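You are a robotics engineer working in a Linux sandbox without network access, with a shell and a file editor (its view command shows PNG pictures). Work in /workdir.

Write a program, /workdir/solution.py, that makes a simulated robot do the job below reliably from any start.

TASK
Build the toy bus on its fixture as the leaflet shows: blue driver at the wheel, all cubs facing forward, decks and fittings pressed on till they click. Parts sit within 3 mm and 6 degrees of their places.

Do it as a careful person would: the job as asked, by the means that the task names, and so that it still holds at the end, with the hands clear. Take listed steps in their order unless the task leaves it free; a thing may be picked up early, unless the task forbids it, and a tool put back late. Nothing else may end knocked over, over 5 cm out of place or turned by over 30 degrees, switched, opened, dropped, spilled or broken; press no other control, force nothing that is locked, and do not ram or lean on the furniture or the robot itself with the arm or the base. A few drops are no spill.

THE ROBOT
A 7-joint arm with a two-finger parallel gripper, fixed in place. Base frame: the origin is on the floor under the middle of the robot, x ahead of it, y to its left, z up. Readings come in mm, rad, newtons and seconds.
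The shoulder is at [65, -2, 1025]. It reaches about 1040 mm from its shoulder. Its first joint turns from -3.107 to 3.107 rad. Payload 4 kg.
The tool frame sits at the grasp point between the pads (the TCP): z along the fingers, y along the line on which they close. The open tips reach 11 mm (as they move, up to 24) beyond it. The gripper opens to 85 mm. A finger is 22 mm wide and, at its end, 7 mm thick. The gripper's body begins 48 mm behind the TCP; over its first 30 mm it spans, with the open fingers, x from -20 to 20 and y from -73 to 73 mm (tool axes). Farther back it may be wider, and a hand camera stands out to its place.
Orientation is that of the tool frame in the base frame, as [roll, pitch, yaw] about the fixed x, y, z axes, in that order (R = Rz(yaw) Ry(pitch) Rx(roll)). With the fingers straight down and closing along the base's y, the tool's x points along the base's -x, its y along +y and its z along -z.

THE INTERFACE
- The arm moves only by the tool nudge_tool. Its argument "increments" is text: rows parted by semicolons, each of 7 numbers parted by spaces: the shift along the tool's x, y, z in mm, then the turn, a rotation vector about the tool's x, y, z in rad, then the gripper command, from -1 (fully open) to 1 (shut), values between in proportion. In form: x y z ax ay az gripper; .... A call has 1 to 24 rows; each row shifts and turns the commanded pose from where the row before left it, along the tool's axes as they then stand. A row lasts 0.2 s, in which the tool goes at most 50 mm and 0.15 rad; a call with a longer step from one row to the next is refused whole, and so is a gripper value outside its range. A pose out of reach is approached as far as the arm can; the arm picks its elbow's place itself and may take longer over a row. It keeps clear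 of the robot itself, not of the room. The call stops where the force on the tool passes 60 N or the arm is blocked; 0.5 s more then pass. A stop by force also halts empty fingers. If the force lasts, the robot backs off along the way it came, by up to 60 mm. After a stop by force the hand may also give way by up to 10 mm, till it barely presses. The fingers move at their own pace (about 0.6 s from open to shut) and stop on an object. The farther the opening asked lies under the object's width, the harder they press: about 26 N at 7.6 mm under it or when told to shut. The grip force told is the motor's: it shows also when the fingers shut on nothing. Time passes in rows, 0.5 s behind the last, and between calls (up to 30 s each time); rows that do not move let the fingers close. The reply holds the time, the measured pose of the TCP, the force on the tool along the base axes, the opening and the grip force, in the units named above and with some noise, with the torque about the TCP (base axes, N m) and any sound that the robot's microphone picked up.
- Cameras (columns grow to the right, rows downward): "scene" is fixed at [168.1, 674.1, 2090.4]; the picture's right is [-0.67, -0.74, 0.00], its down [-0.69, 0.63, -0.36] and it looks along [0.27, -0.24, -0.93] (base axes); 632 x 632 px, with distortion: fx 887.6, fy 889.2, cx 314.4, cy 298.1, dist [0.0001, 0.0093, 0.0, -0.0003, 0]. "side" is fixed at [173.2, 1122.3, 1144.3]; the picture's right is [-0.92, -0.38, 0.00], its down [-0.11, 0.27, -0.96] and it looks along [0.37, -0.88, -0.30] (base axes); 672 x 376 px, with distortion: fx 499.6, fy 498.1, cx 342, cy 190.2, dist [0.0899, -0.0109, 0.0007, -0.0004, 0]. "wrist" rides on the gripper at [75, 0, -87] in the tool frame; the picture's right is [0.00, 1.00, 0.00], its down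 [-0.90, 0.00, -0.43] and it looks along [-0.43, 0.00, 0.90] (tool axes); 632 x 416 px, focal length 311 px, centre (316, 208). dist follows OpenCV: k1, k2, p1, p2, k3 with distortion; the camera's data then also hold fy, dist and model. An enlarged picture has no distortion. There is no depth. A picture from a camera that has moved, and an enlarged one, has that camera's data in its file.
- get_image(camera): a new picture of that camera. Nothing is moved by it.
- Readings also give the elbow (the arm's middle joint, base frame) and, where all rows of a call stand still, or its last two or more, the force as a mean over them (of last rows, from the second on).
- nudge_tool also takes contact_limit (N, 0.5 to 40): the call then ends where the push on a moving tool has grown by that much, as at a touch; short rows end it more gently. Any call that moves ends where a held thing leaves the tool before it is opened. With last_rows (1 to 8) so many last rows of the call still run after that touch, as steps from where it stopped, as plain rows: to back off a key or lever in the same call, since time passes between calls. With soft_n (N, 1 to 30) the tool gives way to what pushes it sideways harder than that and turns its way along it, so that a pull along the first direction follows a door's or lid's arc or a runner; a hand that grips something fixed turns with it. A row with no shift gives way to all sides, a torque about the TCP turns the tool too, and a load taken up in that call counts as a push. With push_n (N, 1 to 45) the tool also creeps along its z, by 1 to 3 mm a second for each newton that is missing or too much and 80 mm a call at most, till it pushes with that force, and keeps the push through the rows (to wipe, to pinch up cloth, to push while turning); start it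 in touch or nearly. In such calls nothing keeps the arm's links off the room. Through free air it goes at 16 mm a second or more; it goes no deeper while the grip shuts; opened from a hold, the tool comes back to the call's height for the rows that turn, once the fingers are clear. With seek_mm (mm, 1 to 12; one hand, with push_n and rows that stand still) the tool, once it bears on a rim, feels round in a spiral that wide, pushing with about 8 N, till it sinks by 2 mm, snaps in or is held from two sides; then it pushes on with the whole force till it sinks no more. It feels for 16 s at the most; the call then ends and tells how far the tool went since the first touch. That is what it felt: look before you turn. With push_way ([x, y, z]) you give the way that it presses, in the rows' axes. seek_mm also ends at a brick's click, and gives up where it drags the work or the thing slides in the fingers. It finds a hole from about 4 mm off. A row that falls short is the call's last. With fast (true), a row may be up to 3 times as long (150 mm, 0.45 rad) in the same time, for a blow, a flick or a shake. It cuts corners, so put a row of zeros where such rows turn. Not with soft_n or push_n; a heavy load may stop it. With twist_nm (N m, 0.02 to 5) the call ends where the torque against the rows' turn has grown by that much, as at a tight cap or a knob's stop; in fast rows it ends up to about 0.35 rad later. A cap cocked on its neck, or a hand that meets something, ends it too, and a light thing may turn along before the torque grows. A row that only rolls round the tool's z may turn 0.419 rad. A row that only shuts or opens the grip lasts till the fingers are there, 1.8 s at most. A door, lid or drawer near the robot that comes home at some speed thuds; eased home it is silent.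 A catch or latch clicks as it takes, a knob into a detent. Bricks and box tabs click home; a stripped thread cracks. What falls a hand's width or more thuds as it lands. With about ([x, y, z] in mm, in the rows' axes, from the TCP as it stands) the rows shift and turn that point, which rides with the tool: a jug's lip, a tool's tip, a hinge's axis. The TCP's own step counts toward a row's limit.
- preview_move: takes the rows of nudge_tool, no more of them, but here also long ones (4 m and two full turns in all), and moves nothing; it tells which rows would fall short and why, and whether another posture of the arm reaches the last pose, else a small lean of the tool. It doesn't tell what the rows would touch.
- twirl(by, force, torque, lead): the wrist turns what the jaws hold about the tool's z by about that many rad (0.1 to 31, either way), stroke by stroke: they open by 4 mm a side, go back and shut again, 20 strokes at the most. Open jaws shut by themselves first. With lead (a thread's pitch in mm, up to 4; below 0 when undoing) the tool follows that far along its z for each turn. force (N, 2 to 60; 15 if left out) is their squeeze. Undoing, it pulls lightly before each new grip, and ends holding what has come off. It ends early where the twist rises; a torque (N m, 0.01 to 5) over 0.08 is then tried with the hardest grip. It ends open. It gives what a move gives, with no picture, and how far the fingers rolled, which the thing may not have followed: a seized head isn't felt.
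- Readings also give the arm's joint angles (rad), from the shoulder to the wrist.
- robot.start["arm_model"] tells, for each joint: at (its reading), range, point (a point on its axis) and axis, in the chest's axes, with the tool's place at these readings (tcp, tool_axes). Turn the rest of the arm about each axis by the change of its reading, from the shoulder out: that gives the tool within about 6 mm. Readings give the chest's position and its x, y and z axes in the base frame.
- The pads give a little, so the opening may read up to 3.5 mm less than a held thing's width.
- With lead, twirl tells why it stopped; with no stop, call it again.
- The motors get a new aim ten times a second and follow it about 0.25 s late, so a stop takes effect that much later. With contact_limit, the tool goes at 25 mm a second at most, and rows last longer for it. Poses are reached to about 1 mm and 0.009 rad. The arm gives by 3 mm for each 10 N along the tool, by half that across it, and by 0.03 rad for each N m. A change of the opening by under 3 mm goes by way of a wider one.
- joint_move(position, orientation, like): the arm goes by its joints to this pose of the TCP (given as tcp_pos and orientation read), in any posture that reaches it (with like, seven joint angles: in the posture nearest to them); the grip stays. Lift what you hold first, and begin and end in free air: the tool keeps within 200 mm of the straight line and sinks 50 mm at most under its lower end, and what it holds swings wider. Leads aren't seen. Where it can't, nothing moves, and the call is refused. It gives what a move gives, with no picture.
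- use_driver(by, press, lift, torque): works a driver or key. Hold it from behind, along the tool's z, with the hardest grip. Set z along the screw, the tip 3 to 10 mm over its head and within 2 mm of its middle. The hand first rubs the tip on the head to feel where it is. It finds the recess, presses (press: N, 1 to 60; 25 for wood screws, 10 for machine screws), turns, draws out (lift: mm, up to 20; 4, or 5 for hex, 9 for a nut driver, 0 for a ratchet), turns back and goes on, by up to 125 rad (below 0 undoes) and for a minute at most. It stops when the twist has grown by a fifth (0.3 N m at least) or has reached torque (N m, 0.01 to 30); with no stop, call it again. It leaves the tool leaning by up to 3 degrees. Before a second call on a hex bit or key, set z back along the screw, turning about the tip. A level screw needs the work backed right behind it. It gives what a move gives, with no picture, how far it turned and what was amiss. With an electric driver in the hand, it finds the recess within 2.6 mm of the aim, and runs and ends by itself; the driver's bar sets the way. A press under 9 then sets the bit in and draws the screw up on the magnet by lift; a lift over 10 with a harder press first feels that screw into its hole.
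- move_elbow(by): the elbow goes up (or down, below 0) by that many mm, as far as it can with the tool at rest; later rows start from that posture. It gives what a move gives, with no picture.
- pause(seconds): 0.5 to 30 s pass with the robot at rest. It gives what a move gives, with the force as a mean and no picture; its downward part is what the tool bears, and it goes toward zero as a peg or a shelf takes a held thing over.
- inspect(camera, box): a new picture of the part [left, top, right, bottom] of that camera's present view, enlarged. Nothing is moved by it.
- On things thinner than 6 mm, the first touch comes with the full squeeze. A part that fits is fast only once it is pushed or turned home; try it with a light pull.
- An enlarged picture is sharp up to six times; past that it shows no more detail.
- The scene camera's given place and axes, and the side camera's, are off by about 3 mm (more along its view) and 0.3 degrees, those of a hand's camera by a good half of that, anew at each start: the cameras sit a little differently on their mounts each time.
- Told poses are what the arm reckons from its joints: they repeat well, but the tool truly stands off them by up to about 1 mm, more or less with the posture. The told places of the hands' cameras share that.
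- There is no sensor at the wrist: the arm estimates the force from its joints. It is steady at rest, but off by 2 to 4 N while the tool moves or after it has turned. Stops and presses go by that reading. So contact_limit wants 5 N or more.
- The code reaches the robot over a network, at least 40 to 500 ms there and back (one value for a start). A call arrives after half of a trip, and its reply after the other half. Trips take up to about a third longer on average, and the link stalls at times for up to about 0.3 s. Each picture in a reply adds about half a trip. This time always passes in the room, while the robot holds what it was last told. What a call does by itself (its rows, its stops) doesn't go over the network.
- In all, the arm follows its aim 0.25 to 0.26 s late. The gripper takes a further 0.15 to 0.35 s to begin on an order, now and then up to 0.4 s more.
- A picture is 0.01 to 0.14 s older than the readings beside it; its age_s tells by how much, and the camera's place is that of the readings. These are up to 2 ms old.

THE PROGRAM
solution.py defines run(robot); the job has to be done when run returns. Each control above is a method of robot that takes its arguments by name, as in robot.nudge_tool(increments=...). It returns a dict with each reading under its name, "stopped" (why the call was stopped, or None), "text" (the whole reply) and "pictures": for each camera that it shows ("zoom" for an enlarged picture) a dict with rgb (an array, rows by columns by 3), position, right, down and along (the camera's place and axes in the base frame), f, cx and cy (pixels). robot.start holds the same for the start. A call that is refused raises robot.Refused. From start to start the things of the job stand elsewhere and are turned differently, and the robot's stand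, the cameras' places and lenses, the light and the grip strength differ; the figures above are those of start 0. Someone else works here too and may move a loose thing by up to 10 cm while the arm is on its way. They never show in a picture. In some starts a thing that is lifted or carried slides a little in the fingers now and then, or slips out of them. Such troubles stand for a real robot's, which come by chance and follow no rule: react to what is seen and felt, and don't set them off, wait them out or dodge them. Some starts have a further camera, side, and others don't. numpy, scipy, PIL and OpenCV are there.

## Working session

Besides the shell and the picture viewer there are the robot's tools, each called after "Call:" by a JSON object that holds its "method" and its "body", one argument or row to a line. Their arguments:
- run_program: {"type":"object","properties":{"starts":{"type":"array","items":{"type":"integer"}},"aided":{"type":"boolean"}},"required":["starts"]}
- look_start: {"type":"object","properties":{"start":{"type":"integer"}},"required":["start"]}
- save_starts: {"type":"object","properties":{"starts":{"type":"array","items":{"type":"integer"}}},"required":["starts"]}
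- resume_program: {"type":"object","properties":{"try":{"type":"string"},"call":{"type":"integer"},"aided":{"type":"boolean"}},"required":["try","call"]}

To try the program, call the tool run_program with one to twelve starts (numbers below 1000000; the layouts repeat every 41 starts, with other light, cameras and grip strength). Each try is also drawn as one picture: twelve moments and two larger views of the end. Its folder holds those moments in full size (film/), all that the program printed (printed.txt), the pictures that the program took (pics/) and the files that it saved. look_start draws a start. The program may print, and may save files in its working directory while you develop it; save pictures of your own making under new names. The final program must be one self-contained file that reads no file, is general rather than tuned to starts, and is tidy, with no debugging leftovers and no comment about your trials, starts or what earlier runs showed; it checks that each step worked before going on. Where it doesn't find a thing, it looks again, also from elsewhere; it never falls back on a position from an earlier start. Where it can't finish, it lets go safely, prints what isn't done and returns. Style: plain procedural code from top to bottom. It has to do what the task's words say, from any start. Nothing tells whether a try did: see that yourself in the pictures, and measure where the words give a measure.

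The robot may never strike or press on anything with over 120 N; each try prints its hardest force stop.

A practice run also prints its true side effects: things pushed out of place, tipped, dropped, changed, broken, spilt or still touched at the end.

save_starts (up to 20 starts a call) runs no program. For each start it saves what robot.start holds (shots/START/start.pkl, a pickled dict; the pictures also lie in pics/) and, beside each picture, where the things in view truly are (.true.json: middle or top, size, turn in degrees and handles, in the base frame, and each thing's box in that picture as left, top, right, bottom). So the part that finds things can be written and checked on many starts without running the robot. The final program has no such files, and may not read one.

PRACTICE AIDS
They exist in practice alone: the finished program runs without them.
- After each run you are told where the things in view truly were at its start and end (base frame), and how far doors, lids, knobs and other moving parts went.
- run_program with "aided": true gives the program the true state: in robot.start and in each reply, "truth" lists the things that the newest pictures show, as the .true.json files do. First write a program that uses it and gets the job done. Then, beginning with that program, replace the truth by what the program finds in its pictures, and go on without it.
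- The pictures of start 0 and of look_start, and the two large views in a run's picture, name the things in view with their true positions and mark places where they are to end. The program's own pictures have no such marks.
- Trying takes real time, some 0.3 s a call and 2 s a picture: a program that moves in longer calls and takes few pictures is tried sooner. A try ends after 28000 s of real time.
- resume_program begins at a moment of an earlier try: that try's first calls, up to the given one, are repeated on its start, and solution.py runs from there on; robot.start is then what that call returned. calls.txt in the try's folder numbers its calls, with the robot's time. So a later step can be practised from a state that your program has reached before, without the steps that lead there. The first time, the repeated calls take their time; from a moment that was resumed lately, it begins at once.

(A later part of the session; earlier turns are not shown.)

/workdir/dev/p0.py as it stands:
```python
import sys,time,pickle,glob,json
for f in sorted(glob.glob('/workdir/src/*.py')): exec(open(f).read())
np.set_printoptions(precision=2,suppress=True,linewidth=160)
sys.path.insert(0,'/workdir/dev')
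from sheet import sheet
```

```bash
cd /workdir; cat src/40_arm.py src/45_look.py
```

```text
# ---------------------------------------------------------------- the arm

CAMERA = pose((75, 0, -87), turn=np.array([[0, 1, 0], [-0.9023, 0, -0.431], [-0.431, 0, 0.9023]]).T)
REACH = (262, 712)
STATE = {}


class Setback(Exception):
    """A step didn't go as planned."""


def aim(place, heading, lean=(0, 0, 0)):
    """The tool pointing down with its x (the camera's side) along the heading, leant by a rotation vector."""
    turn = Rotation.from_rotvec(lean, degrees=True) * Rotation.from_euler("xz", [180, heading], degrees=True)
    return pose(place, turn=turn.as_matrix())


def raised(T, rise):
    return pose((0, 0, rise)) @ T


def bearing(v):
    return np.degrees(np.arctan2(v[1], v[0]))


def wrist_of(T):
    """The wrist's place as seen from the shoulder."""
    return T[:3, 3] - STATE["hand length"] * T[:3, 2] - STATE["shoulder"]


def polar(T):
    """A tool pose as the wrist's distance and bearing, the TCP's height, the roll, and the lean aside and inward."""
    wrist = wrist_of(T)
    axis = np.cross([0, 0, -1], T[:3, 2])
    lean = unit(axis) * np.degrees(np.arctan2(np.linalg.norm(axis), -T[2, 2]))
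    heading = yaw_of(Rotation.from_rotvec(-lean, degrees=True).as_matrix() @ T[:3, :3])
    return np.array([np.hypot(*wrist[:2]), bearing(wrist), T[2, 3], wrap(heading - bearing(wrist)),
                     *apply(pose(yaw=-bearing(wrist)), lean)[:2]])


def from_polar(p):
    distance, azimuth, height, roll, *lean = p
    T = aim((0, 0, 0), azimuth + roll, apply(pose(yaw=azimuth), [*lean, 0]))
    T[:3, 3] = STATE["shoulder"] + level(azimuth) * distance + STATE["hand length"] * T[:3, 2]
    T[2, 3] = height
    return T


def in_reach(T):
    _, azimuth, _, roll, aside, _ = polar(T)
    return REACH[0] < np.linalg.norm(wrist_of(T)) < REACH[1] and abs(roll) + abs(aside) < 160 and abs(azimuth) < 120


def way_through(goals, stride):
    """Poses from the first goal through the others, on arcs round the robot and at most a row apart."""
    way = [goals[0]]
    for goal in goals[1:]:
        start, end = polar(way[-1]), polar(goal)
        rough = [from_polar(p) for p in np.linspace(start, end, 5)]
        steps = np.array([untwist(inverse(a) @ b) for a, b in zip(rough, rough[1:])])
        rows = 4 * np.max(np.linalg.norm(steps.reshape(4, 2, 3), axis=2) / [stride, 7.5])
        way += [from_polar(p) for p in np.linspace(start, end, int(np.ceil(rows - 0.01)) + 1)[1:]]
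    return way


def note(reply):
    STATE["tool"] = pose(reply["tcp_pos"], turn=Rotation.from_euler("xyz", reply["orientation"]).as_matrix())
    STATE["width"], STATE["squeeze"] = reply["gripper_width"], reply["gripper_force"]
    STATE["clicks"] += len(re.findall("snap|click", str(reply.get("heard"))))
    if STATE["held"]:
        STATE["held"]["T"] = STATE["tool"] @ STATE["hold"]
    return reply


def send(steps, **options):
    """Runs rows of six numbers (mm and degrees in the tool's axes) with the present grip order."""
    for first in range(0, len(steps), 24):
        rows, aimed = [], STATE["aimed"]
        for step in steps[first:first + 24]:
            rows.append(" ".join("%.5f" % v for v in [*step[:3], *np.radians(step[3:]), STATE["grip"]]))
            aimed = aimed @ twist(step)
        reply = note(STATE["robot"].nudge_tool(increments="; ".join(rows), **options))
        # The arm doesn't tell its commanded pose: it is reckoned here and drawn toward the readings.
        off = untwist(inverse(aimed) @ STATE["tool"])
        astray = reply["stopped"] or np.abs(off).max() > 2.5
        STATE["aimed"] = aimed @ twist(off * (1.0 if astray else 0.25))
        if reply["stopped"]:
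            break
    return reply


def move(*goals, stride=42.0, **options):
    way = way_through([STATE["aimed"], *goals], stride)
    return send([untwist(inverse(a) @ b) for a, b in zip(way, way[1:])] + [np.zeros(6)], **options)


def go(*goals):
    """Moves through free air, and checks that the tool got there."""
    reply = move(*goals)
    if reply["stopped"] or np.abs(untwist(inverse(goals[-1]) @ STATE["tool"])).max() > 4:
        raise Setback("the arm didn't get there: %s" % reply["stopped"])


def set_grip(width):
    STATE["grip"] = float(np.clip(1 - width / 42.5, -1, 1))
    return send([np.zeros(6)])


# ---------------------------------------------------------------- the room that the hand needs

def tip_reach(width):
    """How far the fingertips stand beyond the TCP at this opening."""
    return np.sqrt(57.15 ** 2 - (width / 2 - 6) ** 2) - 32.9


def hand_boxes(width):
    """Ranges of x, |y| and z that hold pads, their backs, knuckles, links, palm, wrist, plug and camera."""
    w, tip = width / 2, tip_reach(width)
    return np.array([[-11, 11, w, w + 7.5, tip - 38, tip], [-8, 8, w + 7.5, w + 14, tip - 38, tip - 6.5],
                     [-14, 14, w + 3, w + 32, tip - 58, tip - 36], [-20, 20, w + 3, 73, -95, tip - 50],
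                     [-20, 20, 0, 73, -95, -48], [-42, 42, 0, 42, -330, -85], [-57, -35, 0, 17, -112, -72],
                     [35, 97, 0, 14, -112, -75]])


def distance_to(boxes, points):
    """The least distance between boxes and points, 30 at the most."""
    low, high = boxes[:, None, 0::2], boxes[:, None, 1::2]
    points = points[((points > low.min(0) - 30) & (points < high.max(0) + 30)).all(1)]
    return np.sqrt((np.maximum(low - points, points - high).clip(0) ** 2).sum(2).min(initial=900))


def clearance(tool, width, points):
    local = apply(inverse(tool), points)
    local[:, 1] = np.abs(local[:, 1])
    return distance_to(hand_boxes(width), local)


def hand_bottom(tool, width):
    boxes = hand_boxes(width)
    boxes[:, 2] = -boxes[:, 3]
    return tool[2, 3] + (boxes.reshape(-1, 3, 2) * tool[2, :3, None]).min(2).sum(1).min()


def bottom_of(kind, T):
    return apply(T, SHAPES[kind]["corners"])[:, 2].min()


def others(*these):
    return [thing for thing in STATE["things"] if not any(thing is this for this in these)]


def cloud(things):
    return np.vstack([np.zeros((0, 3))] + [skin_of(thing) for thing in things])


def passing_room(tool, points):
    """The clearance of the hand together with what it holds."""
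    room = clearance(tool, STATE["width"], points)
    if STATE["held"]:
        corners = SHAPES[STATE["held"]["kind"]]["corners"]
        bounds = np.c_[corners.min(0), corners.max(0)].reshape(1, 6)
        room = min(room, distance_to(bounds, apply(inverse(tool @ STATE["hold"]), points)))
    return room


def cruising(T, rise, radius):
    """The two poses by which the tool leaves T for a height over the table: straight up, then drawn in."""
    bottom = hand_bottom(T, STATE["width"])
    if STATE["held"]:
        bottom = min(bottom, bottom_of(STATE["held"]["kind"], T @ STATE["hold"]))
    lift, wrist, reach = max(STATE["table"] + rise - bottom, 0), wrist_of(T), REACH[1] - 2
    headroom = np.sqrt(max(reach ** 2 - wrist[:2] @ wrist[:2], 0)) - wrist[2]
    high = polar(raised(T, lift))
    high[0] = min(high[0], radius, np.sqrt(reach ** 2 - (wrist[2] + lift) ** 2))
    return [raised(T, np.clip(headroom, 0, lift)), from_polar(high)]


def travel(goal):
    """Goes to the goal by the lowest way that keeps clear of all things."""
    points = cloud(others(STATE["held"]))
    points = points[points[:, 2] > STATE["table"] + 40][::3]
    best = None
    for radius, rise in itertools.product((800, 540, 440), (65, 95, 125, 160, 200)):
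        vias = cruising(STATE["aimed"], rise, radius) + cruising(goal, rise, radius)[::-1]
        room = min(passing_room(T, points) for T in way_through(vias, 25))
        if not best or room > best[0]:
            best = room, vias
        if room > 11:
            break
    go(*best[1], goal)


# ---------------------------------------------------------------- looking

def make_view(picture, mount=np.eye(4)):
    axes = np.stack([picture["right"], picture["down"], picture["along"]], 1)
    told = pose(picture["position"], turn=Rotation.from_matrix(axes).as_matrix())
    return dict(rgb=picture["rgb"], told=told, pose=told @ mount, f=picture["f"],
                centre=np.array([picture["cx"], picture["cy"]]) - 0.5, blockers=[])


def enlarged(camera, left_top_right_bottom, mount=np.eye(4)):
    reply = STATE["robot"].inspect(camera=camera, box=[int(round(v)) for v in left_top_right_bottom])
    return make_view(reply["pictures"]["zoom"], mount)


def pads_shape(width):
    a, tip = np.linspace(0, np.pi / 2, 5), tip_reach(width)
    half = [(10.9, tip - 37.6), *zip(5.6 + 5.3 * np.cos(a), tip - 5.3 + 5.3 * np.sin(a))]
    return build([("grey", np.array([[u * x, side * (width / 2 + y), z] for x, z in half for u in (-1, 1)
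                                     for y in (0.05, 6.65)])) for side in (-1, 1)])


def hand_view(points, margin=8.0):
    """An enlarged picture of these points from the hand camera, which knows what the fingers hide."""
    whole = dict(STATE["wrist view"], pose=STATE["tool"] @ CAMERA @ STATE["mount"])
    size, pixels = np.array(whole["rgb"].shape[1::-1], float), project(whole, points)
    low, high = np.clip(pixels.min(0), 0, size), np.clip(pixels.max(0), 0, size)
    span = size * np.clip(((high - low + 2 * margin * pixels_per_mm(whole, points.mean(0))) / size).max(), 1 / 6, 1)
    corner = np.clip((low + high - span) / 2, 0, size - span)
    view = enlarged("wrist", [*corner, *(corner + span)], STATE["mount"])
    view["tool"] = view["told"] @ inverse(CAMERA)
    planes = [np.c_[np.vstack([-np.eye(3), np.eye(3)]) * [1, side, 1], np.r_[ranges[0::2], -ranges[1::2]] - 0.5]
              for ranges in hand_boxes(STATE["width"])[:5] for side in (-1, 1)]
    view["blockers"] = [(dict(planes=planes), view["tool"])]
    return view


def corners_of(thing):
    return apply(thing["T"], SHAPES[thing["kind"]]["corners"])


def middle_of(thing):
    return apply(thing["T"], SHAPES[thing["kind"]]["middle"])


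def around(thing, reach=60):
    """The other things that come within this reach of the thing."""
    return [other for other in others(thing) if np.linalg.norm(middle_of(other) - middle_of(thing))
            < reach + SHAPES[other["kind"]]["radius"] + SHAPES[thing["kind"]]["radius"]]


def viewpoints(thing, distance):
    """Free tool poses that show the thing from about this distance, each with its share of the thing in sight."""
    middle, points = middle_of(thing), cloud(others(STATE["held"]))[::3]
    azimuth, blockers = bearing(middle - STATE["shoulder"]), as_blockers(around(thing, 150))
    targets = skin_of(thing)[::len(SHAPES[thing["kind"]]["skin"]) // 60]
    found = []
    for roll in range(-135, 136, 45):
        for lean, further in itertools.product((0, -15, -28, -40, 15), (0, 40, 80)):
            T = aim(middle, azimuth + roll, level(azimuth + 90) * lean) @ pose((0, 0, -distance - further))
            if in_reach(T) and hand_bottom(T, 85) > STATE["table"] + 60 and clearance(T, 85, points) > 14:
                found.append((T, 1 - hidden(targets, apply(T, CAMERA[:3, 3]), blockers).mean()))
                break
    if not found:
        raise Setback("there is no place from which to see the " + thing["kind"])
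    return found


def two_views(thing, margin):
    """Pictures of the thing from two sides that lie well apart."""
    middle = middle_of(thing)

    def worth(pair):
        (a, seen_a), (b, seen_b) = pair
        sight_a, sight_b = (unit(apply(T, CAMERA[:3, 3]) - middle) for T in (a, b))
        detour = abs(polar(a)[3] - polar(STATE["tool"])[3]) + abs(polar(a)[3] - polar(b)[3])
        return np.linalg.norm(sight_a - sight_b) + 0.7 * min(seen_a, seen_b) - detour / 2000

    views = []
    for T, _ in max(itertools.product(viewpoints(thing, 75 + 0.3 * SHAPES[thing["kind"]]["radius"]), repeat=2), key=worth):
        travel(T)
        views.append(hand_view(corners_of(thing), margin))
    return views


def survey(azimuth):
    """A sharp view of the whole table from the scene camera, with the arm parked to one side."""
    travel(from_polar([400, azimuth, STATE["shoulder"][2] + 10, 0, 0, 0]))
    whole = make_view(STATE["robot"].get_image(camera="scene")["pictures"]["scene"], STATE["scene mount"])
    size = np.array(whole["rgb"].shape[1::-1])
    corners = [np.array(tile) * (size - 2) / 3 for tile in itertools.product(range(3), repeat=2)]
    return stitch([enlarged("scene", [*corner, *(corner + (size + 4) / 3)]) for corner in corners], whole)


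def calibrate(fixture):
    """Finds how the hand camera truly sits, the table's height and the fixture's pose; the rest follows the fixture."""
    shape, first_guess = SHAPES["fixture"], fixture["T"]
    set_grip(50)
    views = []
    for T, _ in viewpoints(fixture, 140)[::2]:
        travel(T)
        views.append(hand_view(corners_of(fixture), 16))
    pads = pads_shape(STATE["width"])
    close = dict(hand_view(apply(STATE["tool"], pads["corners"]), 6), blockers=[])
    seeming = search(pads, close["tool"], [close], (5, 5, 7, 0, 0, 0))
    seeming, _ = refine(pads, seeming, [close], (3, 3, 3, 0, 0, 0))
    mount = inverse(close["told"]) @ close["tool"] @ inverse(seeming) @ close["told"]
    for view in views:
        view["pose"] = view["told"] @ mount
    guesses = [search(shape, first_guess @ pose(yaw=yaw), views, (20, 20, 8, 0, 0, 2)) for yaw in (0, 180)]
    guesses = [search(shape, T, views, (4, 4, 4, 0, 0, 1)) for T in guesses]
    T, _ = max((refine(shape, T, views, (3, 3, 3, 0, 0, 2), widths=(1, 0.8, 0.6)) for T in guesses), key=lambda fit: fit[1])
    doubt = np.array([3, 3, 3, 0.3, 0.3, 0.3, 5, 5, 5, 0.001, 0.001, 2])
    for width in (1, 0.8, 0.6, 0.45, 0.35, 0.25, 0.2, 0.2):
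        frame = pivot(shape, T, np.eye(3))
        normal, target, agreements = np.diag(1 / doubt ** 2), np.zeros(12), []
        for model, place, view in [(shape, T, view) for view in views] + [(pads, close["tool"], close)]:
            view["pose"] = view["told"] @ mount
            points, pixels, normals, _ = trace(model, place, view, count=700)
            scale = pixels_per_mm(view, place[:3, 3])
            offset, weight = match(view, pixels, normals, max(width * scale, 1.0))
            J = np.c_[-sensitivity(view, points, normals, view["pose"]),
                      sensitivity(view, points, normals, frame) * (model is shape)] / scale
            normal += J.T @ (J * weight[:, None])
            target += J.T @ (weight * offset / scale)
            agreements.append(weight.mean())
        step = np.linalg.solve(normal, target)
        mount, T = mount @ twist(step[:6]), frame @ twist(step[6:]) @ inverse(frame) @ T
    if min(np.mean(agreements), agreements[-1]) < 0.35:
        raise Setback("the hand camera doesn't make out the fixture and the fingers")
    shift, scene = pose(T[:3, 3] - first_guess[:3, 3]), STATE["scene view"]["pose"]
    for thing in STATE["things"]:
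        thing["T"] = shift @ thing["T"]
    fixture["T"] = T
    STATE.update({"mount": mount, "table": T[2, 3], "scene mount": inverse(scene) @ shift @ scene})
```

```bash
cd /workdir; cat src/50_grip.py src/60_handle.py
```

```text
# ---------------------------------------------------------------- choosing grips

# The leaflet's steps: the part, its shirt, the part that it goes on, and its place there.
STEPS = [("chassis", None, "fixture", (0, 0, 15.7)),
         ("ballast", None, "chassis", (0, 0, 8)),
         *[("wheel set", None, "chassis", (x, 0, -5)) for x in (-52, 52)],
         ("lower deck", None, "chassis", (0, 0, 8)),
         ("steering wheel", None, "lower deck", (41, 0, 30)),
         *[("cub", shirt, "lower deck", (x, 0, 18)) for shirt, x in (("green", -52), ("green", -17), ("blue", 18))],
         ("bonnet", None, "lower deck", (68.5, 0, 30)),
         ("flower", None, "bonnet", (1.4, 0, 15)),
         *[("pillar", None, "lower deck", (x, y, 30)) for x in (-76, 44) for y in (-19, 19)],
         ("upper deck", None, "lower deck", (-16, 0, 72)),
         ("windscreen", None, "upper deck", (47.3, 0, 5)),
         *[("cub", "orange", "upper deck", (x, 0, 6)) for x in (-39, -6, 27)]]

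# Ways to grip: the pinched point, how far the tips go past it, the width there, and the tool's headings.
ALONG, ACROSS, ANY = (0, 180), (90, 270), range(0, 360, 30)
GRIPS = {
    "chassis": [((x, 0, 4.5), 3, 52, ALONG) for x in (0, -12, 12)],
    "ballast": [((0, 0, 9.5), 4, 23.8, ALONG), ((0, 0, 9.5), 4, 39.8, ACROSS)],
    "wheel set": [((0, 0, 20), 10, 75.8, ALONG)],
    "lower deck": [((x, 0, 20), 10, 52, ALONG) for x in (0, -12, 12)],
    "steering wheel": [((0, 0, 14.4), 4.5, 19, ANY)],
    "cub": [((0, 0, 28.7), 11, 25.2, ALONG)],
    "bonnet": [((-3, 0, 10), 4.5, 47.9, ALONG), ((0, 0, 10), 4.5, 28, ACROSS)],
    "flower": [((0, 0, 12), 4, 17.7, range(18, 360, 36))],
    "pillar": [((0, 0, 34), 8, 11.6, ANY), ((0, 0, 38), 5, 11.6, ANY)],
    "upper deck": [((x, 0, 10), 7, 52, ALONG) for x in (0, -12, 12)],
    "windscreen": [((0, 0, 24), 9, 3.7, ACROSS), ((0, 0, 24), 9, 33.2, ALONG)],
}
# These only serve to move a part on the table.
SPARE_GRIPS = {kind: [((x, 0, z), z / 2, 52, ALONG) for x in (-30, 30, -50, 50)]
               for kind, z in (("chassis", 4.5), ("lower deck", 20), ("upper deck", 10))}
SPARE_GRIPS["cub"] = [((0, 0, 28.7), 14, 22, ACROSS), ((0, 0, 28.7), 14, 24, ANY)]
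DECKS = ("chassis", "lower deck", "upper deck")
HOVER = 32


def grips_of(thing, tilts, spare=False):
    """Tool poses in the thing's frame, tilted about the closing line and kept off the table."""
    ways = GRIPS[thing["kind"]] + SPARE_GRIPS.get(thing["kind"], []) * spare
    for rank, (point, depth, width, headings) in enumerate(ways):
        for heading, tilt in itertools.product(headings, tilts):
            G = aim(point, heading, level(heading + 90) * tilt) @ pose((0, 0, depth - tip_reach(width)))
            tool = thing["T"] @ G
            if tool[2, 2] < -0.45 and abs(tool[2, 1]) < 0.25:
                lacks = max(1.2 - hand_bottom(G, width), STATE["table"] + 1.2 - hand_bottom(tool, width), 0)
                back = lacks / min(-tool[2, 2], -G[2, 2])
                if back < depth + 11 * abs(np.sin(np.radians(tilt))):
                    yield dict(pose=G @ pose((0, 0, -back)), width=width, cost=0.6 * rank + abs(tilt) / 12 + back / 3)


def near_points(things, place):
    points = cloud(things)
    return points[np.linalg.norm(points[:, :2] - place[:2], axis=1) < 130 + 1.9 * (points[:, 2] - STATE["table"])]


def open_grips(thing, grips, obstacles):
    """The grips to which the hand gets, best first, each with the opening that leaves most room."""
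    points, found = near_points(obstacles + [thing], middle_of(thing)), []
    for grip in grips:
        tool = thing["T"] @ grip["pose"]
        if in_reach(tool) and in_reach(raised(tool, 55)):
            room, opening = max((clearance(tool, w, points), w) for w in np.minimum(grip["width"] + np.array([12, 7]), 85))
            if room > 2:
                found.append(dict(grip, opening=opening, room=room, cost=grip["cost"] - min(room, 4.5)))
    return sorted(found, key=lambda grip: grip["cost"])


def alike(kind, T):
    """The poses in which the part looks as it does at T."""
    return [T @ pose(yaw=yaw) for yaw in range(0, 360, SHAPES[kind]["period"] or 30)]


def best_plan(thing, grips, goals, obstacles):
    """The best of the grips with the one of the goals at which it can set the thing down, or None."""
    points, plans = near_points(obstacles, goals[0][:3, 3]), []
    for grip, goal in itertools.product(grips, goals):
        tool = goal @ grip["pose"]
        if in_reach(tool) and in_reach(raised(tool, HOVER + 8)):
            roll, first_roll = polar(tool)[3], polar(thing["T"] @ grip["pose"])[3]
            plans.append(dict(grip, goal=goal, cost=grip["cost"] + (abs(roll) + abs(first_roll)) / 300))
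    best = None
    for plan in sorted(plans, key=lambda plan: plan["cost"]):
        if best and best["cost"] <= plan["cost"]:
            break
        room = min(clearance(plan["goal"] @ plan["pose"], plan["width"] + slack, points) for slack in (0, 6))
        plan["cost"] += max(4 - room, 0)
        if room > 1 and (not best or plan["cost"] < best["cost"]):
            best = plan
    return best


def fixed_things():
    return [thing for thing in STATE["things"] if thing["kind"] in FURNITURE or thing.get("built")]


def loose_things():
    return others(*fixed_things())


def the(kind):
    return next(thing for thing in STATE["things"] if thing["kind"] == kind)


def whole_bus():
    """The parts as they will stand in the end."""
    poses, parts = {"fixture": the("fixture")["T"]}, []
    for kind, _, support, place in STEPS:
        poses[kind] = poses[support] @ pose(place)
        parts.append(dict(kind=kind, T=poses[kind]))
    return parts


def fitting_plan(thing, goal, obstacles):
    """A plan to take the thing straight to its place on the bus, or None."""
    grips = open_grips(thing, grips_of(thing, range(-36, 37, 12)), obstacles)
    return best_plan(thing, grips, alike(thing["kind"], goal), obstacles)


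def stays_in_reach(thing, obstacles):
    """Whether the hand would still get to the thing with the whole bus standing."""
    grips = open_grips(thing, grips_of(thing, range(-24, 25, 12)), obstacles + whole_bus())
    return any(grip["room"] > 3.5 for grip in grips)


def table_room(thing):
    """A function that tells, for poses of the thing, how much bare table there would be round it."""
    top, bare = STATE["table view"], STATE["table mask"].astype(np.uint8)
    for other in others(thing):
        blot(bare, top, other)
    room = np.pad(distance_transform_edt(bare)[1:-1, 1:-1], 1).astype(np.float32) / 0.8
    footprint = SHAPES[thing["kind"]]["skin"][::25]
    return lambda poses: sample(room, np.array([project(top, apply(T, footprint)) for T in poses])).min(1)


def parking_plan(thing, grips):
    """A plan to stand the thing upright on a free and handy spot of the table with one of the grips, or None."""
    spots = [np.r_[(STATE["shoulder"] + level(azimuth) * distance)[:2], STATE["table"]]
             for azimuth in range(-60, 91, 4) for distance in range(350, 640, 25)]
    goals = [pose(spot, yaw) for spot in spots for yaw in ANY]
    room = table_room(thing)(goals)
    cost = [np.linalg.norm(goal[:3, 3] - thing["T"][:3, 3]) for goal in goals] + 12 * np.maximum(40 - room, 0)
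    for k in [k for k in np.argsort(cost) if room[k] > 8][:150]:
        plan = best_plan(thing, grips, [goals[k]], others(thing))
        if plan and stays_in_reach(dict(thing, T=goals[k]), others(thing)):
            return plan
    return None


def moving_plan(thing, obstacles):
    """A plan to pick the thing up in any way and park it, or None."""
    grips = open_grips(thing, grips_of(thing, range(-60, 61, 12), spare=True), obstacles)[:12]
    return parking_plan(thing, grips) if grips else None


def raking_plan(thing, obstacles):
    """A plan to hook the fingertips behind a far deck and draw it near enough for a grip, or None."""
    if thing["kind"] not in DECKS or lean_of(thing["T"]) > 20:
        return None
    side = np.sign(thing["T"][:3, 1] @ (thing["T"][:3, 3] - STATE["shoulder"]))
    points, own = cloud(obstacles), skin_of(thing)
    for length in range(40, 240, 20):
        goal = thing["T"] @ pose((0, -side * length, 0))
        if clashes(dict(thing, T=goal @ pose((0, -side * 8, 0))), obstacles):
            return None
        if open_grips(dict(thing, T=goal), grips_of(dict(thing, T=goal), range(-36, 37, 12), spare=True), obstacles):
            break
    for tilt, behind in itertools.product(range(12, 61, 8), range(36, 80, 2)):
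        G = aim((0, side * behind, 0), side * 90, (side * tilt, 0, 0)) @ pose((0, 0, -tip_reach(60)))
        G = raised(G, 2 - hand_bottom(G, 60))
        tool, gap = thing["T"] @ G, clearance(thing["T"] @ G, 60, own)
        way = way_through([tool, goal @ pose((0, -side * gap, 0)) @ G], 10)
        if 4 < gap < 7 and in_reach(tool) and in_reach(raised(tool, 55)) and min(clearance(T, 60, points) for T in way) > 2:
            return dict(pose=G, opening=60, gap=side * gap, goal=goal @ pose((0, -side * (gap + 8), 0)))
    return None


def in_the_way(thing, plan):
    """The loose things that the hand would touch in following the plan."""
    return [other for other in loose_things() if other is not thing and
            (clearance(thing["T"] @ plan["pose"], plan["opening"], skin_of(other)) < 2.5
             or clearance(plan["goal"] @ plan["pose"], plan["width"] + 6, skin_of(other)) < 1.5)]


# ---------------------------------------------------------------- handling the parts

def fit(thing, views, span, slack, axes=np.eye(3)):
    """The thing's pose as the views show it, within the span of where it is thought to be, and the agreement."""
    shape, near = SHAPES[thing["kind"]], as_blockers(around(thing))
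    span = np.multiply(span, [1, 1, 1, 1, 1, shape["period"] > 0])
    return refine(shape, search(shape, thing["T"], views, span, near, axes), views, slack, near, axes)


def forget(thing, why):
    STATE["things"] = others(thing)
    raise Setback("the %s %s" % (thing["kind"], why))


def look_over(thing):
    """Measures a loose thing and its neighbours with the hand camera."""
    kind, views, slack = thing["kind"], two_views(thing, 28), (3, 3, 0.3, 0, 0, 8)
    shape, near = SHAPES[kind], as_blockers(around(thing))

    def likeliest(guesses):
        return max((refine(shape, T, views, slack, near) for T in guesses),
                   key=lambda pair: evidence(shape, pair[0], views, near))

    T, _ = fit(thing, views, (6, 6, 0, 0, 0, 10), slack)
    yaws = range(0, shape["period"], 15) if kind in ("cub", "flower", "steering wheel") else (0, 180)
    T, agreement = likeliest(turned(shape, T, yaw) for yaw in yaws)
    if agreement < 0.45:
        seed = np.r_[middle_of(thing)[:2], STATE["table"]]
        found = [best_near(kind, views[0], seed, others(thing), rest) for rest in [np.eye(3)] + resting_turns(shape)]
        T, agreement = likeliest([T] + [guess["T"] for guess in found if guess["score"]])
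    if agreement < 0.4:
        forget(thing, "isn't where it was")
    thing.update(T=T, measured=True)
    if kind == "cub":
        thing["shirt"] = {name: sum(shirt_votes(T, view, near)[name] for view in views) for name in SHIRTS}
    for other in around(thing, 20):
        if other["kind"] not in FURNITURE and not other.get("built"):
            T, agreement = fit(other, views, (4, 4, 0, 0, 0, 0), (2, 2, 0, 0, 0, 2))
            if agreement > 0.5:
                other["T"] = T


def settle(goal):
    """Goes to the goal and corrects what the arm misses it by."""
    for _ in range(3):
        go(goal)
        if np.abs(untwist(inverse(goal) @ STATE["tool"]) / [1, 1, 2, 1, 1, 0.6]).max() < 0.4:
            break


def lower(goal):
    """Goes down to the goal gently; tells by how much a touch kept the tool short of it."""
    reply = move(goal, stride=2.5, contact_limit=7)
    return STATE["tool"][2, 3] - goal[2, 3] if reply["stopped"] else 0.0


def push(goal, force):
    """Creeps toward the goal till the force has grown by that much; the hand then eases off by itself."""
    start = STATE["aimed"]
    if not move(goal, stride=1, contact_limit=force)["stopped"]:
        move(start, stride=1, contact_limit=force)


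def reach_for(thing, plan):
    """Brings the open fingers down beside the thing, after a last look from just above it."""
    set_grip(plan["opening"])
    tool = thing["T"] @ plan["pose"]
    above = max(corners_of(thing)[:, 2].max() + 8 - hand_bottom(tool, plan["opening"]), 15)
    travel(raised(tool, above))
    T, agreement = fit(thing, [hand_view(corners_of(thing))], (4, 4, 0, 0, 0, 4), (2, 2, 0, 0, 0, 3))
    if agreement < 0.35:
        forget(thing, "has been moved")
    thing["T"], tool = T, T @ plan["pose"]
    go(raised(tool, above))
    if lower(tool) > 1.5:
        forget(thing, "stopped the fingers on their way down")


def pick(thing, plan):
    reach_for(thing, plan)
    set_grip(plan["width"] - 14)
    if abs(STATE["width"] - plan["width"]) > 3.5:
        set_grip(plan["opening"])
        forget(thing, "isn't between the fingers as it should be")
    STATE.update(held=thing, hold=inverse(STATE["tool"]) @ thing["T"], plan=plan)
    go(raised(STATE["aimed"], 20))


def look_in_hand():
    """Measures how the held thing sits in the fingers."""
    thing = STATE["held"]
    view = hand_view(corners_of(thing))
    thing["T"] = view["tool"] @ STATE["hold"]
    T, agreement = fit(thing, [view], (4, 1, 0, 0, 6, 5), (2, 1, 0.2, 1, 4, 4), view["tool"][:3, :3])
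    if agreement < 0.3:
        raise Setback("the %s can't be made out in the fingers" % thing["kind"])
    STATE["hold"], thing["T"] = inverse(view["tool"]) @ T, T


def let_go(width):
    STATE["held"] = None
    set_grip(width)
    move(raised(STATE["aimed"], 25))


def bring_over(goal):
    """Carries the held thing to just over its goal; gives the tool pose that puts it there."""
    travel(raised(goal @ inverse(STATE["hold"]), HOVER))
    look_in_hand()
    tool = goal @ inverse(STATE["hold"])
    settle(raised(tool, HOVER))
    return tool


def set_down(thing, plan, tool):
    """Lowers the held thing onto the table and lets it go."""
    if not lower(raised(tool, 2)):
        push(raised(tool, -5), 5)
    thing.update(T=plan["goal"], measured=False)
    let_go(plan["opening"])


def set_aside(thing, plan):
    pick(thing, plan)
    set_down(thing, plan, bring_over(plan["goal"]))


def rake(thing, plan):
    """Draws a far deck nearer with the fingertips."""
    reach_for(thing, plan)
    move(plan["goal"] @ plan["pose"], stride=5, contact_limit=12)
    drawn = (STATE["tool"] @ inverse(thing["T"] @ plan["pose"]) @ thing["T"])[:2, 3] - thing["T"][:2, 3]
    thing.update(T=pose([*drawn, 0]) @ thing["T"] @ pose((0, -plan["gap"], 0)), measured=False)
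    let_go(plan["opening"])


def make_way(thing, goal):
    """Takes one measure toward a grip on the thing: moves what is in the way, or the thing itself."""
    direct, moving = fitting_plan(thing, goal, fixed_things()), moving_plan(thing, fixed_things())
    for other in (in_the_way(thing, direct) if direct else []) + [thing] + (in_the_way(thing, moving) if moving else []):
        if moving_plan(other, others(other)):
            if not other.get("measured"):
                return look_over(other)
            return set_aside(other, moving_plan(other, others(other)))
    plan = raking_plan(thing, others(thing))
    if not plan:
        raise Setback("there is no grip on the " + thing["kind"])
    rake(thing, plan)
```

```bash
cd /workdir; cat src/70_job.py dev/e3.py dev/dbg.py dev/v.py
```

```text
# ---------------------------------------------------------------- the job

def begin(robot):
    model = robot.start["arm_model"]
    points = np.array(model["point"])
    STATE.clear()
    STATE.update({"robot": robot, "grip": -1.0, "held": None, "clicks": 0, "things": [], "table": 740.0, "mount": np.eye(4),
                  "scene mount": np.eye(4), "wrist view": make_view(robot.start["pictures"]["wrist"]),
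                  "scene view": make_view(robot.start["pictures"]["scene"]),
                  "shoulder": points[1] + robot.start["chest position"],
                  "hand length": np.linalg.norm(model["tcp"] - points[5])})
    note(robot.start)
    STATE["aimed"] = STATE["tool"]


def take_stock(fallen=False):
    """Finds the things that are lacking with the scene camera."""
    view = survey(-55)
    top, table = find_things(view, np.array([600, 200, STATE["table"]]), 650, STATE["things"], fallen)
    STATE.update({"table view": top, "table mask": table})
    for thing in STATE["things"]:
        if thing["kind"] == "cub" and "shirt" not in thing:
            thing["shirt"] = shirt_votes(thing["T"], view)


def next_part(kind, shirt):
    """The loose part that suits the step best: likeliest in colour, then nearest to the fixture."""
    def unfit(thing):
        lead = thing["shirt"][shirt] - max(thing["shirt"][name] for name in SHIRTS if name != shirt) if shirt else 0
        return -np.clip(round(lead * 20), -1, 1), np.linalg.norm(thing["T"][:3, 3] - the("fixture")["T"][:3, 3])

    return min((thing for thing in loose_things() if thing["kind"] == kind), key=unfit, default=None)


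def recover():
    """Brings the hand back to free air, empty; what it still holds is stood on the table."""
    thing = STATE["held"]
    move(raised(STATE["aimed"], 30))
    if thing and abs(STATE["width"] - STATE["plan"]["width"]) < 2.5:
        plan = parking_plan(thing, [dict(STATE["plan"], pose=inverse(STATE["hold"]))])
        tool = plan["goal"] @ plan["pose"]
        travel(raised(tool, HOVER))
        set_down(thing, plan, tool)
    elif thing:
        STATE.update(held=None, things=others(thing))
        set_grip(60)


def do_step(kind, shirt, support, place):
    """Works toward one step of the leaflet, measure by measure; tells whether it got done."""
    setbacks = 0
    for _ in range(30):
        try:
            thing, goal = next_part(kind, shirt), the(support)["T"] @ pose(place)
            if lacking(STATE["things"]):
                take_stock(True)
            elif not thing.get("measured"):
                look_over(thing)
            elif plan := fitting_plan(thing, goal, others(thing)):
                fit_on(thing, plan, the(support))
                return True
            else:
                make_way(thing, goal)
        except Setback as setback:
            print("Setback:", setback)
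            recover()
            setbacks += 1
            if setbacks > 5:
                break
    return False


def run(robot):
    begin(robot)
    take_stock()
    calibrate(the("fixture"))
    for number, step in enumerate(STEPS):
        if not do_step(*step):
            print("Not done:", ", ".join(step[0] for step in STEPS[number:]))
            break


def fit_on(thing, plan, support):
    pick(thing, plan)
    goal=plan['goal']
    tool = bring_over(goal)
    short=lower(raised(tool,5)); c0=STATE['clicks']
    print('  first short %.1f'%short, 'J',np.round(np.degrees(LAST[0]['joint angles'])))
    f0=np.array(send([np.zeros(6)]*2)['force'])
    def show(r,tag=''):
        e=untwist(inverse(goal)@thing['T'])
        print('    %s dz %.1f xy %.1f %.1f r'%(tag,e[2],e[0],e[1]),e[3:].round(1),'F',(np.array(r['force'])-f0).round(1),'w %.1f'%r['gripper_width'],r.get('heard') or '')
    aimed=STATE['aimed']; down=inverse(aimed)[:3,:3]@[0,0,-1.]; total=0
    def row(d): return note(STATE['robot'].nudge_tool(increments=' '.join('%.4f'%v for v in [*(down*d),0,0,0,STATE['grip']])))
    for k in range(16):
        r=row(1.2); total+=1.2
        show(r,'%d'%k)
        if r['stopped'] or r['force'][2]-f0[2]>(6 if STATE['clicks']>c0 or thing['kind'] in ('cub','chassis') else 0.6*STATE['squeeze']): break
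    r=row(-(total-(aimed[2,3]-STATE['tool'][2,3]))); show(r,'back')
    STATE['aimed']=STATE['tool']
    let_go(plan['width']+6)
    thing.update(built=True,T=goal)
    views=two_views(thing,14)
    T,a=fit(thing,views,(2,2,3,0,0,5),(2,2,3,3,3,5))
    S,b=fit(support,views,(0,0,0,0,0,0),(1,1,1,0,0,1))
    print('  VERIFY',untwist(inverse(goal)@T),'rel',(inverse(S)@T)[:3,3])
    e=untwist(inverse(goal)@T)
    if a>0.4 and np.abs(e[:3]).max()<2 : thing['T']=goal@twist(e*[1,1,0,0,0,1])


# ======== development hooks
import pickle, time, traceback
np.set_printoptions(precision=2,suppress=True,linewidth=200)
PICS=[0]; MAXPICS=230; LOG=[]; CALLS=[0]; LAST=[None]
def slim(v): return {k:x for k,x in v.items() if k not in ('rgb','slopes','bare')}
class Spy:
    def __init__(s,r): s.r=r; s.start=r.start; s.Refused=r.Refused
    def __getattr__(s,n):
        f=getattr(s.r,n)
        def g(**k):
            CALLS[0]+=1; PICS[0]+=n in('inspect','get_image')
            assert PICS[0]<MAXPICS,'too many pictures'
            r=f(**k); LAST[0]=r if 'time_s' in r else LAST[0]
            if n=='nudge_tool':
                extra=[l for l in r['text'].split('\n') if l.split(':')[0] not in ('time_s','tcp_pos','orientation','force','torque','gripper_width','gripper_force','joint angles','elbow','chest position','chest axes','mean force') and not l.startswith('joints allow')]
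                if extra: print('    [%d]'%CALLS[0],' | '.join(extra)[:260])
            return r
        return g
_enlarged=enlarged
def enlarged(*a,**k):
    v=_enlarged(*a,**k); v['call']=CALLS[0]; return v
_fit=fit
def fit(thing,views,span,slack,axes=np.eye(3)):
    T,a=_fit(thing,views,span,slack,axes)
    import sys; who=sys._getframe(1).f_code.co_name
    fr=pivot(SHAPES[thing['kind']],thing['T'],axes)
    print('  fit[%d] %s %s a=%.2f d='%(CALLS[0],who,thing['kind'],a),untwist(inverse(fr)@T@inverse(thing['T'])@fr))
    LOG.append(dict(who=who,kind=thing['kind'],T0=thing['T'],T=T,a=a,views=[slim(v) for v in views],near=[(t['kind'],t['T']) for t in around(thing)],span=span,slack=slack,axes=axes))
    return T,a
def save():
    pickle.dump(dict(log=LOG,state={k:v for k,v in STATE.items() if k not in ('robot','wrist view','scene view','table view')},top=slim(STATE.get('table view',{})),snaps=SNAPS),open('dbg.pkl','wb'))
SNAPS={}
_do_step=do_step
def do_step(*step):
    import copy
    print('STEP',STEPS.index(step),step,'call',CALLS[0],'t=%.0f'%LAST[0]['time_s'],'cpu %.0f'%time.process_time(),'J',np.round(np.degrees(LAST[0]['joint angles'])) if 'joint angles' in LAST[0] else '')
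    SNAPS[STEPS.index(step)]=dict(call=CALLS[0],**{k:copy.deepcopy(STATE[k]) for k in ('things','aimed','grip','mount','table','scene mount')})
    return _do_step(*step)
_calibrate=calibrate
def calibrate(f):
    _calibrate(f); print('mount',untwist(STATE['mount']),'table %.2f'%STATE['table'],'fixture',f['T'][:3,3],'%.2f'%yaw_of(f['T']))
_pick=pick
def pick(thing,plan):
    print('  pick',thing['kind'],thing['T'][:3,3],'yaw %.1f'%yaw_of(thing['T']),'tilt %.0f'%(180-lean_of(plan['pose'])),'w',plan['width'],plan['opening'],'room %.1f'%plan['room'],'to',plan['goal'][:3,3],{k:round(float(v),2) for k,v in thing.get('shirt',{}).items()})
    _pick(thing,plan); print('  held w=%.1f f=%.1f'%(STATE['width'],LAST[0]['gripper_force']))
_run=run
def run(robot):
    try: _run(Spy(robot))
    except Exception: traceback.print_exc(file=__import__('sys').stdout)
    save()
exec(open('/workdir/dev/p0.py').read())
def rundir(r): return glob.glob(f'/workdir/runs/{r}*')[0]
def loadlog(r):
    d=pickle.load(open(rundir(r)+'/dbg.pkl','rb')); d['dir']=rundir(r); return d
def full(d,v):
    if 'files' not in d:
        fs=sorted(glob.glob(d['dir']+'/pics/*_zoom.png'),key=lambda f:int(f.split('/')[-1].split('_')[0]))
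        d['files']=[(f,json.load(open(f[:-3]+'json'))) for f in fs]
    f=min(d['files'],key=lambda x:np.abs(np.array(x[1]['position'])-v['told'][:3,3]).sum()+abs(x[1]['f']-v['f'])+abs(x[1]['cx']-0.5-v['centre'][0]))[0]
    return dict(v,rgb=cv2.imread(f)[:,:,::-1].copy())
def overlay(shape,T,v,others=(),img=None,n=700):
    im=(v['rgb'] if img is None else img).copy()
    pts,px,nr,_=trace(shape,T,v,others,n)
    if len(px)==0: return im
    off,w=match(v,px,nr,max(1,0.2*pixels_per_mm(v,T[:3,3])))
    for (a,b),ww in zip(px,w): cv2.circle(im,(int(a*16),int(b*16)),12,(0,255,0) if ww>0.4 else (255,255,0),-1,cv2.LINE_AA,4)
    return im
def near_of(e): return [(SHAPES[k],T) for k,T in e['near']]
def show(d,es,out='/workdir/dev/m1.png',cols=3,scale=0.7,key='T'):
    it=[]
    for e in es:
        for v in e['views']: it.append(('%d %s %s %.2f'%(v['call'],e['who'],e['kind'],e['a']),overlay(SHAPES[e['kind']],e[key],full(d,v),near_of(e))))
    sheet(it,out,cols,scale)
```

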